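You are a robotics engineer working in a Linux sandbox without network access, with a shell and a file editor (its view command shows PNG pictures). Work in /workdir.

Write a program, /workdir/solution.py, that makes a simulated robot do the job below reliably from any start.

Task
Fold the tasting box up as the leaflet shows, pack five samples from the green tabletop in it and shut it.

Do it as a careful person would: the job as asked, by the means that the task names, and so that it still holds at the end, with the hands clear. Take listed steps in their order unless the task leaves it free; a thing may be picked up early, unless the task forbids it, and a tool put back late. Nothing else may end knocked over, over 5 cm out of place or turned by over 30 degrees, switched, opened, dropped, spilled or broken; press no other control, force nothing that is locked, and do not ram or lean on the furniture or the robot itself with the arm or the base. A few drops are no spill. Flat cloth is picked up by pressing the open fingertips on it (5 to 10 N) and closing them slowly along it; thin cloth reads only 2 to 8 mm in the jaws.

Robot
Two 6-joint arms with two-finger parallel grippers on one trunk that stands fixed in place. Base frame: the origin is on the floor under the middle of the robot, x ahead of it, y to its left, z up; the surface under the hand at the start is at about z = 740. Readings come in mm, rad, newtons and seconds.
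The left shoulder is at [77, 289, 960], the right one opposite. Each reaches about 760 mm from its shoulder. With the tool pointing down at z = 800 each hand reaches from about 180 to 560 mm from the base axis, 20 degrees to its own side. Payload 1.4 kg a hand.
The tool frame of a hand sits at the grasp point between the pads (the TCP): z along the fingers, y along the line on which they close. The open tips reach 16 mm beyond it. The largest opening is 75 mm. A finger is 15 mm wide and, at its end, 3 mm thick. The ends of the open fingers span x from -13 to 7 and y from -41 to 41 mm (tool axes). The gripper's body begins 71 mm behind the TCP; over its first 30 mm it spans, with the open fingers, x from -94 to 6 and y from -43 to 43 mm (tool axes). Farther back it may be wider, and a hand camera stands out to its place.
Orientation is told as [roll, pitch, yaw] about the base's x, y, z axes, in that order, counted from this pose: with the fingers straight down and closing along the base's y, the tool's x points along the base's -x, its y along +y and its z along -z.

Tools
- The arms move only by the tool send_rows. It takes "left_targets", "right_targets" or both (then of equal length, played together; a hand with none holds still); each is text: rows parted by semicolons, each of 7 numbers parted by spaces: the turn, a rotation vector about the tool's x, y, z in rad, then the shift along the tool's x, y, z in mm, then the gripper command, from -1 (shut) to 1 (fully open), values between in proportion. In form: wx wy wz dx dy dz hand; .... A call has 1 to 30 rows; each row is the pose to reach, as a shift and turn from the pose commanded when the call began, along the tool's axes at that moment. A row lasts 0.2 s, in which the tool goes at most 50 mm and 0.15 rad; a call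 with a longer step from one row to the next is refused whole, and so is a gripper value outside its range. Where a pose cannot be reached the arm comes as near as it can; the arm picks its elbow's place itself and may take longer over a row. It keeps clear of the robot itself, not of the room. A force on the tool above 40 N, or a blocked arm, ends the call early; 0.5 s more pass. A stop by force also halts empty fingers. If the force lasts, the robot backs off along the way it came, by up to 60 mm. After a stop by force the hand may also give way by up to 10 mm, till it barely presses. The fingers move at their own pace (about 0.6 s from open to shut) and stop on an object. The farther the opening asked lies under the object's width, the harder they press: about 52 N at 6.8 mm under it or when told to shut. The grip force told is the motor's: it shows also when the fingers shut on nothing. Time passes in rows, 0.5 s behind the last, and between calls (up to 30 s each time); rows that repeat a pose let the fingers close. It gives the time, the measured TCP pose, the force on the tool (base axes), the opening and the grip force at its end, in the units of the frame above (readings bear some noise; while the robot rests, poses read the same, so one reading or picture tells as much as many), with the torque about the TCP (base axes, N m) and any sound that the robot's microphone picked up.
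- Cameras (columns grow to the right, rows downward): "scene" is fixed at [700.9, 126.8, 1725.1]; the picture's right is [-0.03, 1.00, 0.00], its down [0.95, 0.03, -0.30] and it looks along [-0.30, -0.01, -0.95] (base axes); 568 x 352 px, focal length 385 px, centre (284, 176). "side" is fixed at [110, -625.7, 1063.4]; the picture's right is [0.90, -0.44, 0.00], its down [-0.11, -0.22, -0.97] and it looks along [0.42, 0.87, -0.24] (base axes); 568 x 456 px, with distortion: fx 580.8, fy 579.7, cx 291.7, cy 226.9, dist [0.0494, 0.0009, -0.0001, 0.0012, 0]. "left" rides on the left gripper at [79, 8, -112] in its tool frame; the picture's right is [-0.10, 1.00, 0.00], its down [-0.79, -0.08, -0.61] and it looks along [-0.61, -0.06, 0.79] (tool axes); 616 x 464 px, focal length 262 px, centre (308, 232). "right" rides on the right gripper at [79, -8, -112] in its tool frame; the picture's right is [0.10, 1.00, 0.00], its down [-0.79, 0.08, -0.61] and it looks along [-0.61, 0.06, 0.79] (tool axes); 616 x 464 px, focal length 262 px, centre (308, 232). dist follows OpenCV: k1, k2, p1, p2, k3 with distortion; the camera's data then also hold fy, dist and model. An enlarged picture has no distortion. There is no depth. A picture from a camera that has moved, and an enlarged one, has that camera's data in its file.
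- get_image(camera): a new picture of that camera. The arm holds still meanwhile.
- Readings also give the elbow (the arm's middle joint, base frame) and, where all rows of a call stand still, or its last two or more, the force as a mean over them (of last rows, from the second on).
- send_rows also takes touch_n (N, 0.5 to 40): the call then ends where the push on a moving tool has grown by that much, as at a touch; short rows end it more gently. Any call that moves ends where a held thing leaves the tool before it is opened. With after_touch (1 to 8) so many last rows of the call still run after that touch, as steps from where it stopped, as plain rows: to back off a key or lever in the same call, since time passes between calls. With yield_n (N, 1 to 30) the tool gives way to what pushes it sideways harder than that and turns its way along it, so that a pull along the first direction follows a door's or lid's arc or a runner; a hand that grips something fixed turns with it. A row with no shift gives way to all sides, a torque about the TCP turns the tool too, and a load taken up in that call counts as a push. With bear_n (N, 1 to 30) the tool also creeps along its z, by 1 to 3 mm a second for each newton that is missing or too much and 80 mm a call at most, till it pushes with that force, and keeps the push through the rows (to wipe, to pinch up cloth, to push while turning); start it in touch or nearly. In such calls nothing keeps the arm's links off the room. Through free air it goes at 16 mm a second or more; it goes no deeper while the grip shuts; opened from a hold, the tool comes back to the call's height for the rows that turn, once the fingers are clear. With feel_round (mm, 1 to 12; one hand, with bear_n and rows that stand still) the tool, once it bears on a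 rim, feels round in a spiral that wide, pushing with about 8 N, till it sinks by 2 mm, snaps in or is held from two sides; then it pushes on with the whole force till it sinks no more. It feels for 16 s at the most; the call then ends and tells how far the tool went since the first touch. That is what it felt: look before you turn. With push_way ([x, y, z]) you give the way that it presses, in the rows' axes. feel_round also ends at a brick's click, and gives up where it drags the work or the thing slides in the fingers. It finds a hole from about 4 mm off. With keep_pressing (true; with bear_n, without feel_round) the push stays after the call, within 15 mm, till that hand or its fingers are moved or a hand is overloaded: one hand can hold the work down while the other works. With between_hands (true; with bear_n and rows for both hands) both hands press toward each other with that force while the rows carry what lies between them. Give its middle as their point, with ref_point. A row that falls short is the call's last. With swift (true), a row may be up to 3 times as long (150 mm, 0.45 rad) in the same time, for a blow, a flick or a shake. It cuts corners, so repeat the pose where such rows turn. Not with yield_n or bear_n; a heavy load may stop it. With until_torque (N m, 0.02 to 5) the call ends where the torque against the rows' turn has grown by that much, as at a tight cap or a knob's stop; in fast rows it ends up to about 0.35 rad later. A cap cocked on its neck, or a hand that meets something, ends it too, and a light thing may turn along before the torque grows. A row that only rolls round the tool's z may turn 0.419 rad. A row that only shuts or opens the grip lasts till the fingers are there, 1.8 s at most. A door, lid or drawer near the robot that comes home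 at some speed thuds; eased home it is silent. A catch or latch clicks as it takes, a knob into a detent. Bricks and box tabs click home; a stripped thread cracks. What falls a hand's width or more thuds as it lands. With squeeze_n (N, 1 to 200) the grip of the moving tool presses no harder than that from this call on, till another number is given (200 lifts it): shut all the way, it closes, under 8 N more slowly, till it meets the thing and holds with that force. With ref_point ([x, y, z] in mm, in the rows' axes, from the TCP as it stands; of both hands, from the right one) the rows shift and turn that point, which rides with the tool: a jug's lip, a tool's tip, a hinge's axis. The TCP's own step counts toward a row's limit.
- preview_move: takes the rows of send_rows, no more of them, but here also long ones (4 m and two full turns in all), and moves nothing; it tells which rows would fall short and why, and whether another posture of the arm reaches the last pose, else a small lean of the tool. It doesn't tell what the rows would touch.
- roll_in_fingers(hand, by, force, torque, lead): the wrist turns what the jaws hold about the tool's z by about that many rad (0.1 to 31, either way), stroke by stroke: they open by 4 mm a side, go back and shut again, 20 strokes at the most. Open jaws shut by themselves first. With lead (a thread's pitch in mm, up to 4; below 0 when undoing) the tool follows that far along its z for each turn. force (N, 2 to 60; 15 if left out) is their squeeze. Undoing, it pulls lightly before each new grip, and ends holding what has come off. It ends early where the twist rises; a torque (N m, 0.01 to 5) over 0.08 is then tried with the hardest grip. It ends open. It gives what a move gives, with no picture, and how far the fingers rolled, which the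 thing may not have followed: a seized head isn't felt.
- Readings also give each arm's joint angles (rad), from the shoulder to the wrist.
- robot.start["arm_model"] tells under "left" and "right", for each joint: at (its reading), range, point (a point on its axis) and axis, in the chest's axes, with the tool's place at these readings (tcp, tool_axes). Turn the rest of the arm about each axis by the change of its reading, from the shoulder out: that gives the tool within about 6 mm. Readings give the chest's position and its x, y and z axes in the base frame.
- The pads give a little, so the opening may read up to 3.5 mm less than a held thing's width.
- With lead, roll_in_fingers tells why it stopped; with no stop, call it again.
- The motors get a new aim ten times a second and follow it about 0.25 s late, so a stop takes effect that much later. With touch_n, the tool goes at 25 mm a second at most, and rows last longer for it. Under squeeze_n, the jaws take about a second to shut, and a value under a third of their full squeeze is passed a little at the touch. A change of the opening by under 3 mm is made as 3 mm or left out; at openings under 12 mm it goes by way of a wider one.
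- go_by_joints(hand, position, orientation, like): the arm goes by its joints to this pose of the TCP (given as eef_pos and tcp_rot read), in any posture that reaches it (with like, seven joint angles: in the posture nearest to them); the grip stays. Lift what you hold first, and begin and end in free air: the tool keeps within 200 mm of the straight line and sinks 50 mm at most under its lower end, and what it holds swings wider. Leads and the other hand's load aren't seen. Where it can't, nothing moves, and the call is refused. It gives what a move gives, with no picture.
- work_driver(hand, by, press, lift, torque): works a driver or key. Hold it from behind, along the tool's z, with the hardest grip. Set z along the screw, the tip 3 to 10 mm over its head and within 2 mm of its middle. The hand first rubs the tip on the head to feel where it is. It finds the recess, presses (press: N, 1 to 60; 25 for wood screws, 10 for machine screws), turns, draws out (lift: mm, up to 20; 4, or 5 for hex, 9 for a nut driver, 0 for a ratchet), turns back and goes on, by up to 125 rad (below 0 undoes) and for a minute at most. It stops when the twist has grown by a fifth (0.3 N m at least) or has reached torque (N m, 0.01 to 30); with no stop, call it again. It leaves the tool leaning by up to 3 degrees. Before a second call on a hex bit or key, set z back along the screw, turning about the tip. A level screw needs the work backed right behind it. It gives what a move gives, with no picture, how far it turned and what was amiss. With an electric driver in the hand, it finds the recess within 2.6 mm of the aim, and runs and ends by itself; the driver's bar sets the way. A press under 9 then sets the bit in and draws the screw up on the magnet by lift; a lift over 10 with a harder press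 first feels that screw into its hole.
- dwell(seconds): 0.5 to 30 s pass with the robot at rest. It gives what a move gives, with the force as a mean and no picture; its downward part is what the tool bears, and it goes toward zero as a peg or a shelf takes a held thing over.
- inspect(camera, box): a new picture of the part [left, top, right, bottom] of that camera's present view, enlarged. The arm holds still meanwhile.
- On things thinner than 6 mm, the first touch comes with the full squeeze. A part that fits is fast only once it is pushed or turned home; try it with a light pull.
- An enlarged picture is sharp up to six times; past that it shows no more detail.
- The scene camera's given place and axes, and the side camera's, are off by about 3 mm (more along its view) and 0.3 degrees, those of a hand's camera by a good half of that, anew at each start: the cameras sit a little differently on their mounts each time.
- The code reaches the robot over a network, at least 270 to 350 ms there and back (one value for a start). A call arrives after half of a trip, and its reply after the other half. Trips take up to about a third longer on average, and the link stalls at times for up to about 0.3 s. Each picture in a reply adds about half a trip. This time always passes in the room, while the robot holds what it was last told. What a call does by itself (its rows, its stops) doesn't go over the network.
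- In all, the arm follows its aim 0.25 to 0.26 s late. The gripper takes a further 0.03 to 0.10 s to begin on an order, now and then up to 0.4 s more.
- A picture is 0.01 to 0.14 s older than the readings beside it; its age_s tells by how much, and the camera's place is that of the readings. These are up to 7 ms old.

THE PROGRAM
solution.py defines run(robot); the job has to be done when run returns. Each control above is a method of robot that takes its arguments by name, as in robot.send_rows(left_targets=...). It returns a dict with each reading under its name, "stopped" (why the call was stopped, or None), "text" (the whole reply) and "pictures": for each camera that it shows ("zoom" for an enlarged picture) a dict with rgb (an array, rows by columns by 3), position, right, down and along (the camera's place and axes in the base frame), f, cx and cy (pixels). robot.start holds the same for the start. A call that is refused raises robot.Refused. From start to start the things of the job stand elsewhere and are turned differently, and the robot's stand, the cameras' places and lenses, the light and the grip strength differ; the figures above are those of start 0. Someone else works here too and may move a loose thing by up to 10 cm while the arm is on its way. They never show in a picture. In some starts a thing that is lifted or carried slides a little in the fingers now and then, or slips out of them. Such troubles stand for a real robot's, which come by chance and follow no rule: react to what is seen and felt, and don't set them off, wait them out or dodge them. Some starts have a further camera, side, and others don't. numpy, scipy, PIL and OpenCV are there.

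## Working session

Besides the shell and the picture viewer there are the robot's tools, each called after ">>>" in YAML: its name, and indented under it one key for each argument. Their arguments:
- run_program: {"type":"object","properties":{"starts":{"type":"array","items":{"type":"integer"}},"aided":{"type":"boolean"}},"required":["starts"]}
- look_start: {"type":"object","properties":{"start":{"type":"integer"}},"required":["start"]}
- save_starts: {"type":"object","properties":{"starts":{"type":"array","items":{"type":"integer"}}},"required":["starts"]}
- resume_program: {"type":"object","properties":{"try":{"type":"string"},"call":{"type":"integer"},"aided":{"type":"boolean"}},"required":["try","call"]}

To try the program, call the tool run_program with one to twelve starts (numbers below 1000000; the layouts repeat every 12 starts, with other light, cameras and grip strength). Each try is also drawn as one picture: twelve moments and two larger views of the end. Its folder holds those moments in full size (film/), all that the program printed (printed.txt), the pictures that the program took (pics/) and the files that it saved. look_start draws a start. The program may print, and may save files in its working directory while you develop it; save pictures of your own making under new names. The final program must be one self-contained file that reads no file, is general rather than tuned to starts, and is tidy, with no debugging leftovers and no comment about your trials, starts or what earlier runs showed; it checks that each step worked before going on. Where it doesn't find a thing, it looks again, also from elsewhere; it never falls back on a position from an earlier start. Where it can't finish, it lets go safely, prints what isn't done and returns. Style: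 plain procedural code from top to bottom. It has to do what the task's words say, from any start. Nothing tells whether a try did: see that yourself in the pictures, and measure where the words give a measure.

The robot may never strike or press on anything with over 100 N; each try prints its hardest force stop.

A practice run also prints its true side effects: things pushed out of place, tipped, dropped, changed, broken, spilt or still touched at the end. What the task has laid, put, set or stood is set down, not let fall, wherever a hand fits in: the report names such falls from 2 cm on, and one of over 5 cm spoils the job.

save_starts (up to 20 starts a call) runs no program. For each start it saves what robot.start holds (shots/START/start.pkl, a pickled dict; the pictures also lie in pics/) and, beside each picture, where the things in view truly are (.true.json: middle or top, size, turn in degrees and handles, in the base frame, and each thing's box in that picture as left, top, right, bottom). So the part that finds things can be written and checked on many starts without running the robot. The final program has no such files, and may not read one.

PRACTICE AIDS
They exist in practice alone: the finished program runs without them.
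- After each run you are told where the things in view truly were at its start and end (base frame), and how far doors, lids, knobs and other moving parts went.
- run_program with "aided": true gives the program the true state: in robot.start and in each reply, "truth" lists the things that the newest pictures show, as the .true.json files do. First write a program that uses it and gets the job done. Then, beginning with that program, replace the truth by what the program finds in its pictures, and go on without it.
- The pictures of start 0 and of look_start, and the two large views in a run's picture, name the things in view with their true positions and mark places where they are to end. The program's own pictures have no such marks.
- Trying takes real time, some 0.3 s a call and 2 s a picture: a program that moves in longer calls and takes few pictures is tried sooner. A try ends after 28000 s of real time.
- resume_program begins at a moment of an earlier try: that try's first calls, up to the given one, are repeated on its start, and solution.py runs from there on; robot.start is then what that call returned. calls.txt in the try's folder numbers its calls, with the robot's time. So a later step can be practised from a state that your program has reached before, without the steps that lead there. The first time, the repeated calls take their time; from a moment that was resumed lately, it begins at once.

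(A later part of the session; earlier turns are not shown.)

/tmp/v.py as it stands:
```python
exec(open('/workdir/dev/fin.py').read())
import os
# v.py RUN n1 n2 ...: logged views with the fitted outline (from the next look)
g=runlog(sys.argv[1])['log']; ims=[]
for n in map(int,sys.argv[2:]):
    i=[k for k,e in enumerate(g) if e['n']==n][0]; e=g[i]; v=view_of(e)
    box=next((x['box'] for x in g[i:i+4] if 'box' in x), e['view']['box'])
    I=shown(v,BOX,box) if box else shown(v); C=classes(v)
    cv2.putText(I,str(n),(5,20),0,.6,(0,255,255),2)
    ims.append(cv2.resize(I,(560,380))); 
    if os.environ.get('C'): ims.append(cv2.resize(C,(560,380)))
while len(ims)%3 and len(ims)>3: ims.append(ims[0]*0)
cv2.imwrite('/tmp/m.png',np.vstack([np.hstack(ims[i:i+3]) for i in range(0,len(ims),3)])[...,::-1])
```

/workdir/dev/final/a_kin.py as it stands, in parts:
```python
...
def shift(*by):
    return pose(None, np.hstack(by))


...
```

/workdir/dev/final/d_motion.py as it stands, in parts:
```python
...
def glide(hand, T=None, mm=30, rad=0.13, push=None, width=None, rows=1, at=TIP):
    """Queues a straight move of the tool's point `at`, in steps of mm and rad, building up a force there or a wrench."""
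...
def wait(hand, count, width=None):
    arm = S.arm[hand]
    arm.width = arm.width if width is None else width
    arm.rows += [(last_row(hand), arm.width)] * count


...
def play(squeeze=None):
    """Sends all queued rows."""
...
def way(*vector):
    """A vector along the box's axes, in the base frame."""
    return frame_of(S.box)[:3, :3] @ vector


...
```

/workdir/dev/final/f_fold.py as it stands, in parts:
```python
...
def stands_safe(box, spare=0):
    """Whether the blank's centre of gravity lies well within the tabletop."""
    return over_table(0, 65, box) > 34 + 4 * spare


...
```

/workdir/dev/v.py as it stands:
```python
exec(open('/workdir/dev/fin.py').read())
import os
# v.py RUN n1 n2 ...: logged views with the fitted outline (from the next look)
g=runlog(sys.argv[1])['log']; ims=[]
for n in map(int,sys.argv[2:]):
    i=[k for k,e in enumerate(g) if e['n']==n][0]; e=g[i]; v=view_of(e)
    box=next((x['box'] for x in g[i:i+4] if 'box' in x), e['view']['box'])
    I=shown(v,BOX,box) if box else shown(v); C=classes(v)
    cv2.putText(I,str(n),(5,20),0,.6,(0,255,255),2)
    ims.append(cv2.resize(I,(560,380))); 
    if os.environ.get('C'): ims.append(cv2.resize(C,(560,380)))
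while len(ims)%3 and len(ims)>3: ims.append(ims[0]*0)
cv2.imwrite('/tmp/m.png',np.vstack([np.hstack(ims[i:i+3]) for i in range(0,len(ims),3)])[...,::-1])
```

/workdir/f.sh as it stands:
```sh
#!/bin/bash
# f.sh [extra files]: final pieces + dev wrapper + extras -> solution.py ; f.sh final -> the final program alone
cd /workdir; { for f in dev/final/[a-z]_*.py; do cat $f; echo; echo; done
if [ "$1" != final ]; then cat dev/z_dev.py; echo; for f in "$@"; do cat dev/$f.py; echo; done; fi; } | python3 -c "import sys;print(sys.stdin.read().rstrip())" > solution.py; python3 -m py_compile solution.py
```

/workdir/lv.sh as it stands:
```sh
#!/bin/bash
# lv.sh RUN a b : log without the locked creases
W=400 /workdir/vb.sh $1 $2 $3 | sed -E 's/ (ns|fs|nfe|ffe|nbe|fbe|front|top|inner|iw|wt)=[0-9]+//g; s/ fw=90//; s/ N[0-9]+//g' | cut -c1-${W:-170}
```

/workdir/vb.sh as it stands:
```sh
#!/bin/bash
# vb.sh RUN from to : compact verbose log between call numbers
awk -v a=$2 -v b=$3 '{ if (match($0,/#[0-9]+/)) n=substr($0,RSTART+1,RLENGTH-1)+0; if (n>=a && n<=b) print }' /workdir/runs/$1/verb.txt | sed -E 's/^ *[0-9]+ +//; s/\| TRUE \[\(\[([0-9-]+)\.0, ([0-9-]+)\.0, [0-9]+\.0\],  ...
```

>>> resume_program:
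  try: "056_start19"
  call: 233
  aided: true

```text
start 19: the program ran to its end; ended at 683 s after 38 calls; force stops 0; side effects: none; picture: runs/059_start19/film.png
truly, at the start (base frame, mm): tasting box middle [348.0, 45.0, 741.0], turned -21.0 degrees; sample middle [540.0, -226.0, 751.0], turned -100.0 degrees; tasting box inside top [349.0, 47.0, 743.0], turned -21.0 degrees; sample middle [423.0, -194.0, 751.0], turned -61.0 degrees; sample middle [256.0, -227.0, 751.0], turned -97.0 degrees; sample middle [516.0, -102.0, 751.0], turned -88.0 degrees; sample middle [323.0, -228.0, 751.0], turned -91.0 degrees; tasting box left front ear middle [198.0, -8.0, 741.0], turned to -0.0 degrees (shut 90.0, open 0.0); tasting box front wall middle [312.0, -51.0, 741.0], turned to -0.0 degrees (shut 90.0, open 0.0); tasting box left side middle [234.0, 88.0, 741.0], turned to -0.0 degrees (shut 90.0, open 0.0); tasting box wall top middle [302.0, -78.0, 741.0], turned to 0.0 degrees (shut 90.0, open 0.0); tasting box inner wall middle [292.0, -104.0, 741.0], turned to 0.0 degrees (shut 90.0, open 0.0); salver middle [350.0, -398.0, 750.0], turned -90.0 degrees; tasting box left back ear middle [270.0, 183.0, 741.0], turned to 0.0 degrees (shut 90.0, open 0.0); tasting box back wall middle [384.0, 141.0, 741.0], turned to 0.0 degrees (shut 90.0, open 0.0); tasting box right front ear middle [426.0, -94.0, 741.0], turned to -0.0 degrees (shut 90.0, open 0.0)
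truly, at the end (base frame, mm): tasting box middle [408.0, 71.0, 742.0], turned 2.0 degrees; sample middle [540.0, -226.0, 751.0], turned -100.0 degrees; tasting box inside top [408.0, 72.0, 743.0], turned 2.0 degrees; sample middle [423.0, -194.0, 751.0], turned -61.0 degrees; sample middle [256.0, -227.0, 751.0], turned -97.0 degrees; sample middle [516.0, -102.0, 751.0], turned -88.0 degrees; sample middle [323.0, -228.0, 751.0], turned -91.0 degrees; tasting box left back ear middle [336.0, 144.0, 768.0], turned to 84.4 degrees (shut 90.0, open 0.0); tasting box left side middle [311.0, 67.0, 767.0], turned to 88.8 degrees (shut 90.0, open 0.0); tasting box wall top middle [411.0, -3.0, 793.0], turned to 79.3 degrees (shut 90.0, open 0.0); tasting box front wall middle [411.0, -6.0, 767.0], turned to 89.5 degrees (shut 90.0, open 0.0); tasting box left front ear middle [343.0, -6.0, 768.0], turned to 89.6 degrees (shut 90.0, open 0.0); tasting box back wall middle [403.0, 173.0, 742.0], turned to -0.1 degrees (shut 90.0, open 0.0); tasting box inner wall middle [411.0, 1.0, 769.0], turned to 99.8 degrees (shut 90.0, open 0.0); tasting box right front ear middle [478.0, 0.0, 768.0], turned to 89.6 degrees (shut 90.0, open 0.0); tasting box left lid wing middle [288.0, 268.0, 742.0], turned to 0.1 degrees (shut 90.0, open 0.0)
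truly, parts that move: tasting box left front ear turns from 90 (shut) to 0 (open) degrees: -0 at the start, -0 to 89.9 on the way, 89.6 at the end; tasting box front wall turns from 90 (shut) to 0 (open) degrees: -0 at the start, -0 to 90.5 on the way, 89.5 at the end; tasting box left side turns from 90 (shut) to 0 (open) degrees: -0 at the start, -0 to 90.9 on the way, 88.8 at the end; tasting box wall top turns from 90 (shut) to 0 (open) degrees: 0 at the start, 0 to 97.9 on the way, 79.3 at the end; tasting box inner wall turns from 90 (shut) to 0 (open) degrees: 0 at the start, 0 to 110.9 on the way, 99.8 at the end; tasting box left back ear turns from 90 (shut) to 0 (open) degrees: 0 at the start, 0 to 87.7 on the way, 84.4 at the end; tasting box back wall turns from 90 (shut) to 0 (open) degrees: 0 at the start, -0.5 to 0.4 on the way, -0.1 at the end; tasting box right front ear turns from 90 (shut) to 0 (open) degrees: -0 at the start, -0 to 93.4 on the way, 89.6 at the end
restored 058_start19 fold_front
reached raise_back_wall ff#233 rbw#271 wall 186
```

```bash
cd /workdir && W=400 ./vb.sh 059_start19 247 295 | grep -v settle | sed -E 's/ (ns|fs|nbe|fbe|nfe|ffe)=[0-9]+//g' | cut -c1-130
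```

```text
#247 roll_front r[25 -75 34] e[-10 -5 -7] F[-5 -4 9] w60 N0 |407,67,1 wt=98 fw=90 iw=30
#248 roll_front r[22 -72 12] e[-13 1 -26] F[2 4 -11] w8.4 N60 |408,66,1 fw=90 iw=110 wt=70
#249 work_on_front r[28 -72 69] e[-7 1 -3] F[0 0 -4] w30.4 N0 |408,66,1 wt=70 iw=109 fw=90
#251 look r moved 2: front=92 top=74 inner=105 x=400 y=66 yaw=1 |408,66,1 wt=70 iw=109 fw=90
#254 press_tabs_home r[30 -76 53] e[-5 -3 -1] F[-1 -1 7] w0 N42 |408,65,1 wt=70 iw=108 fw=90
#255 press_tabs_home r[29 -75 50] e[-6 -2 -2] F[2 3 19] w0 N43 |408,65,1 wt=70 iw=108 fw=90
#256 press_tabs_home r[26 -76 47] e[-9 -3 -4] F[1 1 23] w0 N42 |408,65,1 wt=70 iw=107 fw=90
#257 work_on_front l[-98 46 80] e[0 2 0] F[0 1 -4] w30 N0 r[26 -168 106] e[-4 2 -4] F[8 2 0] w30 N0 |408,66,1 wt=70 fw=90 iw=107
#260 look l r moved 2: front=90 top=71 inner=105 x=400 y=68 yaw=1 |408,66,1 wt=70 fw=90 iw=107
#261 work_on_front r[24 -66 69] e[-11 7 -1] F[-8 -7 0] w36 N0 |408,66,1 wt=70 iw=107 fw=90
#263 look r moved 1: front=91 top=74 inner=105 x=401 y=68 yaw=2 |408,66,1 wt=70 iw=107 fw=90
#264 lead_tabs_in r[24 -66 25] e[-11 7 -3] F[-1 -1 4] w8.4 N60 |408,71,2 wt=69 iw=111 fw=90
#265 lead_tabs_in r[21 -67 20] e[-14 6 2] F[-3 -2 26] w8.6 N32 |408,71,2 wt=69 iw=111 fw=90
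#266 lead_tabs_in r[22 -67 20] e[-13 6 2] F[-4 -1 24] w8.8 N25 |408,71,2 iw=109 wt=71 fw=90
#267 send_rows {'heard': 'click, click'}
#267 lead_tabs_in r[21 -67 19] e[-14 6 1] F[-3 -2 26] w9 N19 |408,71,2 iw=100 wt=80 fw=90
#268 work_on_front l[-99 43 82] e[1 0 2] F[0 1 -2] w30 N0 r[27 -170 106] e[-3 0 -4] F[8 2 0] w30 N0 |408,71,2 wt=79 fw=90 iw=100
#271 look l r moved 5: front=90 top=83 inner=97 x=399 y=73 yaw=2 |408,71,2 wt=79 fw=90 iw=100
==== #271 raise_back_wall
```

```bash
cd /workdir
cat > dev/x.py <<'E'
_lt=lead_tabs_in; _c=[0,0]; _of=on_front
def lead_tabs_in():
    _c[0]+=1
    if _c[0]>2: return _lt()
    if _c[0]==1:
        wait(R,3,50); glide(R,_of(40),8); glide(R,shift(way(0,-14,0))@_of(40),5,width=22); wait(R,3); wait(R,4,75); glide(R,shift(way(0,-10,0))@_of(85),10); play()
def on_front(z,yaw=0):
    return _of(38 if z==16 and not _c[0] else 85 if z==72 and _c[0]==2 else z,yaw)
E
./f.sh x
```

```text
(no output)
```

>>> resume_program:
  try: "056_start19"
  call: 233
  aided: true

```text
start 19: the program ran to its end; ended at 1122 s after 215 calls; force stops 0; side effects: none; picture: runs/060_start19/film.png
truly, at the start (base frame, mm): tasting box middle [348.0, 45.0, 741.0], turned -21.0 degrees; sample middle [540.0, -226.0, 751.0], turned -100.0 degrees; tasting box inside top [349.0, 47.0, 743.0], turned -21.0 degrees; sample middle [423.0, -194.0, 751.0], turned -61.0 degrees; sample middle [256.0, -227.0, 751.0], turned -97.0 degrees; sample middle [516.0, -102.0, 751.0], turned -88.0 degrees; sample middle [323.0, -228.0, 751.0], turned -91.0 degrees; tasting box left front ear middle [198.0, -8.0, 741.0], turned to -0.0 degrees (shut 90.0, open 0.0); tasting box front wall middle [312.0, -51.0, 741.0], turned to -0.0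 degrees (shut 90.0, open 0.0); tasting box left side middle [234.0, 88.0, 741.0], turned to -0.0 degrees (shut 90.0, open 0.0); tasting box wall top middle [302.0, -78.0, 741.0], turned to 0.0 degrees (shut 90.0, open 0.0); tasting box inner wall middle [292.0, -104.0, 741.0], turned to 0.0 degrees (shut 90.0, open 0.0); salver middle [350.0, -398.0, 750.0], turned -90.0 degrees; tasting box left back ear middle [270.0, 183.0, 741.0], turned to 0.0 degrees (shut 90.0, open 0.0); tasting box back wall middle [384.0, 141.0, 741.0], turned to 0.0 degrees (shut 90.0, open 0.0); tasting box right front ear middle [426.0, -94.0, 741.0], turned to -0.0 degrees (shut 90.0, open 0.0)
truly, at the end (base frame, mm): tasting box middle [434.0, 64.0, 741.0], turned 2.0 degrees; sample middle [500.0, 71.0, 754.0], turned -87.0 degrees; tasting box inside top [434.0, 66.0, 743.0], turned 2.0 degrees; sample middle [470.0, 71.0, 754.0], turned -83.0 degrees; sample middle [442.0, 66.0, 754.0], turned -81.0 degrees; sample middle [413.0, 66.0, 754.0], turned -81.0 degrees; sample middle [375.0, 62.0, 754.0], turned -87.0 degrees; salver middle [350.0, -398.0, 750.0], turned -90.0 degrees; tasting box left back ear middle [363.0, 136.0, 767.0], turned to 89.4 degrees (shut 90.0, open 0.0); tasting box back wall middle [432.0, 142.0, 767.0], turned to 87.3 degrees (shut 90.0, open 0.0); tasting box right back ear middle [500.0, 140.0, 767.0], turned to 89.5 degrees (shut 90.0, open 0.0)
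truly, parts that move: tasting box left front ear turns from 90 (shut) to 0 (open) degrees: -0 at the start, -0 to 90 on the way, 89.6 at the end; tasting box front wall turns from 90 (shut) to 0 (open) degrees: -0 at the start, -0 to 90.5 on the way, 89.5 at the end; tasting box left side turns from 90 (shut) to 0 (open) degrees: -0 at the start, -0 to 90.8 on the way, 88.9 at the end; tasting box wall top turns from 90 (shut) to 0 (open) degrees: 0 at the start, 0 to 97.9 on the way, 80.6 at the end; tasting box inner wall turns from 90 (shut) to 0 (open) degrees: 0 at the start, 0 to 109.4 on the way, 98.5 at the end; tasting box left back ear turns from 90 (shut) to 0 (open) degrees: 0 at the start, 0 to 90.1 on the way, 89.4 at the end; tasting box back wall turns from 90 (shut) to 0 (open) degrees: 0 at the start, -0.4 to 90.5 on the way, 87.3 at the end; tasting box right front ear turns from 90 (shut) to 0 (open) degrees: -0 at the start, -0 to 100.2 on the way, 89.6 at the end
restored 059_start19 fold_front
folding the near wing: the tray had to be put down; looking again
packing the samples: the sample is not where it was; looking again
reached END ff#233 rbw#262 fwaf#288 ps#346 sl#422 wall 953
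```

```bash
cd /workdir && W=400 ./vb.sh 060_start19 248 275 | grep -v settle | sed -E 's/ (ns|fs|nbe|fbe|nfe|ffe)=[0-9]+//g' | cut -c1-130
```

```text
#248 roll_front r[23 -72 12] e[-12 1 -26] F[-1 1 -12] w8.4 N60 |406,60,1 fw=90 iw=109 wt=71
#249 lead_tabs_in r[27 -80 80] e[-8 3 -5] F[0 -2 -4] w74.8 N0 |407,60,1 wt=76 iw=103 fw=90
#250 work_on_front r[26 -69 82] e[-9 4 -3] F[-7 -7 0] w29.6 N0 |407,60,1 wt=76 iw=103 fw=90
#252 look r moved 2: front=93 top=74 inner=105 x=399 y=62 yaw=1 |407,60,1 wt=76 iw=103 fw=90
#257 press_tabs_home r[32 -76 52] e[-3 -3 -2] F[-2 -2 7] w0 N46 |407,60,1 wt=78 iw=101 fw=90
#258 send_rows {'heard': 'click, click'}
#258 press_tabs_home r[31 -75 50] e[-4 -2 -2] F[-2 -2 17] w0 N46 |407,60,1 wt=81 iw=98 fw=90
#259 work_on_front l[-98 46 81] e[0 2 1] F[0 2 -4] w30 N0 r[26 -168 106] e[-4 2 -4] F[8 3 -1] w30 N0 |407,59,1 wt=81 fw=90 iw=98
#262 look l r moved 0: front=90 top=83 inner=97 x=399 y=62 yaw=1 |407,59,1 wt=81 fw=90 iw=98
==== #262 raise_back_wall
#263 find_samples r[-133 -541 190] e[-2 -2 -5] F[6 -4 2] w75 N0 |407,59,1 wt=81 iw=98 fw=90
samples [[415, -190, 28], [529, -222, -10], [249, -222, -10], [316, -224, -1], [507, -99, -1], [473, 183, -36]]
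#265 bring_tray l[-110 424 194] e[0 3 -1] F[-6 -5 -3] w74.6 N0 |407,59,1
#266 hold_tray r[-48 -68 75] e[-6 5 1] F[1 0 4] w36 N0 |407,59,1 wt=81 iw=98 fw=90
#268 look r moved 2: front=90 top=83 inner=97 back=1 lid=-2 x=397 y=62 yaw=1 |407,59,1 wt=81 iw=98 fw=90
#272 pinch r[-42 -71 15] e[0 2 1] F[1 1 4] w8.4 N60 |407,60,1 fw=90 iw=100 wt=81
place front=90 top=83 inner=97 back=1 lid=-2 x=420 y=160 yaw=61 room 8
#274 look_at_tray r[-39 -71 11] e[3 2 -3] F[-11 -5 1] w8.4 N60 |441,152,60 fw=90 iw=100 wt=81
#275 look moved 5: front=90 top=83 inner=97 back=1 lid=-3 x=415 y=160 yaw=61 tip=41 |441,152,61 fw=90 iw=100 wt=81
```

```bash
cd /workdir && W=140 ./lv.sh 060_start19 300 322 | grep -v settle; grep "samples \[\|sample \[" runs/060_start19/verb.txt | sed -E 's/\| TRUE.*//' | cut -c1-150; sed -n '/^def spot_samples/,/^def room_around/p' dev/final/e_look.py; python3 dev/v.py 060_start19 264
```

```text
#300 look_at_tray l[96 183 164] e[3 -5 3] F[-1 -1 -4] w30 |435,161,60 flw=90 lf=-8
#302 look l moved 6: back=40 lid=-1 fw=82 x=426 y=162 yaw=60 tip=14 |435,161,60 flw=90 lf=-8
#303 bring_tray l[206 286 194] e[2 0 -1] F[-6 -4 -2] w75 r[-44 -64 13] e[2 4 -1] F[8 6 -3] w8.4 |426,162,61 bw=40
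#304 look_at_tray r[-43 -70 12] e[2 -2 -2] F[-9 -4 2] w8.4 |439,154,61 bw=40
#305 look moved 4: back=41 lid=-1 nw=1 fw=92 x=423 y=159 yaw=61 tip=29 |439,154,61 bw=40
#307 look_at_tray l[-127 207 146] e[-1 0 0] F[4 -4 4] w62 r[-42 -73 13] e[1 -4 -2] F[-13 -7 1] w8.4 |441,153,60 lf=-8
#309 look l moved 2: back=43 lid=-1 fw=91 x=422 y=157 yaw=60 tip=29 |438,152,60 lf=-8
#311 pinch l[-124 187 102] e[-1 -1 0] F[-1 -2 3] w2 |438,152,60 lf=-8
#312 fold_panel l[-64 180 112] e[0 1 0] F[4 -3 3] w2 |436,152,61 nlw=149 lf=-22
#314 look_at_tray l[-93 194 157] e[1 -2 1] F[0 1 -4] w30 |443,147,60 nlw=89
#318 let_go r[-38 -66 75] e[2 4 -3] F[-2 -1 -4] w35.6 |426,160,62 bw=38
#319 look_at_tray l[212 290 195] e[3 6 0] F[0 0 2] w74.6 r[-622 -190 192] e[1 3 -3] F[4 -4 0] w74.4 |426,160,62 flw=90 bw=38 nlw=89
#320 look l moved 5: back=39 lid=-1 nw=91 fw=92 x=419 y=161 yaw=62 |426,160,62 flw=90 bw=38 nlw=89
#321 look moved 0: back=40 lid=-1 nw=91 fw=93 x=418 y=161 yaw=62 |426,160,62 flw=90 bw=38 nlw=89
#322 bring_tray l[218 279 194] e[3 6 -1] F[-1 -1 2] w74.6 |426,160,62 flw=90 bw=38 nlw=89
 671 samples [[415, -190, 28], [529, -222, -10], [249, -222, -10], [316, -224, -1], [507, -99, -1], [473, 183, -36]]
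 900 samples [[415, -190, 29], [529, -221, -10], [249, -222, -10], [316, -224, -1], [507, -99, -1]]
 906 #350 sample [248, -222, -9] 
 934 #363 sample [315, -224, -1] 
 960 #376 sample [415, -189, 28] 
 987 #390 sample [508, -95, 1] 
1024 samples [[537, -297, -12]]
1030 #410 sample [541, -295, -12] 
def spot_samples(view):
    """The samples that this view shows on the green tabletop."""
    ground = from_above(view, view.green + view.card, 14)
    other = from_above(view, view.clear, 14) - ground
    a, b = np.meshgrid(*[np.arange(-60, 61, 2.0)] * 2, indexing='ij')
    yaws, scores = np.arange(-90, 90, 10), []
    for yaw in np.radians(yaws):
        u, v = np.abs(a * np.cos(yaw) + b * np.sin(yaw)), np.abs(b * np.cos(yaw) - a * np.sin(yaw))
        core, ring = (u < 10) & (v < 30), (u < 26) & (v < 58) & ((u > 19) | (v > 50))
        inside, around = cv2.filter2D(other, -1, core / core.sum()), cv2.filter2D(ground, -1, ring / ring.sum())
        scores.append((inside + around) * (inside > 0.55) * (around > 0.76))
    best, found = np.max(scores, 0) * ~ndimage.binary_dilation(S.covered, iterations=5), []
    while best.max() > 0:
        i, j = np.unravel_index(best.argmax(), best.shape)
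        fits = [refine([view], SAMPLE, dict(x=MAP[i, j, 0], y=MAP[i, j, 1], yaw=yaws[np.argmax(scores, 0)[i, j]] + turn),
                       dict(x=10, y=10, yaw=10), (6, 4, 3))[0] for turn in (0, 180)]
        sample = max(fits, key=lambda fit: np.subtract(*agreement([view], SAMPLE, fit)))
        local = apply(inv(frame_of(sample)), np.dstack([MAP, 0 * best]))
        best[(np.abs(local[..., 0]) < 22) & (np.abs(local[..., 1]) < 60)] = best[i, j] = 0
        if within_table(MAP[i, j]) > 0 and borne_out([view], SAMPLE, sample, 10):
            found.append(sample)
    return found


def find_samples(count):
    """Finds that many samples on the tabletop by the scene camera; if it misses one, the right hand's camera looks too."""
    S.samples = []
    for spot in (None, (330, -200), (430, -120), (400, -330), (360, -40)):
        if spot:
            travel(R, tool((*spot, 230), 0, (-30, 0), frame=shift(0, 0, TABLE)), 230)
        for view in [take('scene', block((200, 760), (-380, 80), [TABLE]))] + ([take(R)] if spot else []):
            for sample in spot_samples(view):
                u, v, _ = apply(inv(frame_of(S.box)), (sample['x'], sample['y'], 0))
                if (abs(u) > SIDE_U or abs(v) > WALL_V) and all(distance(sample, other) > 20 for other in S.samples):
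                    S.samples.append(sample)
        if len(S.samples) >= count:
            return
    if not S.samples:
        raise Stuck('no sample was found on the tabletop')


def room_around(box, height=60):
```

View /tmp/m.png

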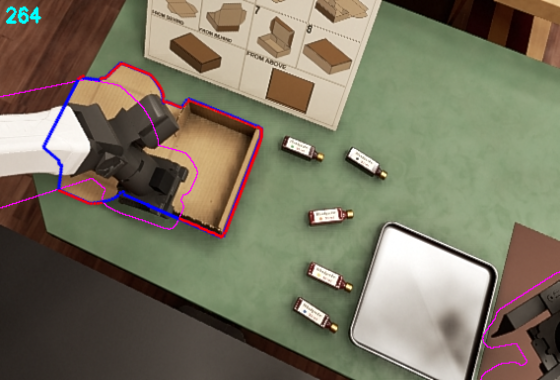

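```bash
cd /workdir; wc -l dev/final/*.py; cat f.sh
```

```text
  182 dev/final/a_kin.py
   96 dev/final/b_box.py
  200 dev/final/c_vision.py
  221 dev/final/d_motion.py
  251 dev/final/e_look.py
  508 dev/final/f_fold.py
  175 dev/final/g_lid.py
  264 dev/final/h_pack.py
   46 dev/final/i_run.py
 1943 total
#!/bin/bash
# f.sh [extra files]: final pieces + dev wrapper + extras -> solution.py ; f.sh final -> the final program alone
cd /workdir; { for f in dev/final/[a-z]_*.py; do cat $f; echo; echo; done
if [ "$1" != final ]; then cat dev/z_dev.py; echo; for f in "$@"; do cat dev/$f.py; echo; done; fi; } | python3 -c "import sys;print(sys.stdin.read().rstrip())" > solution.py; python3 -m py_compile solution.py
```

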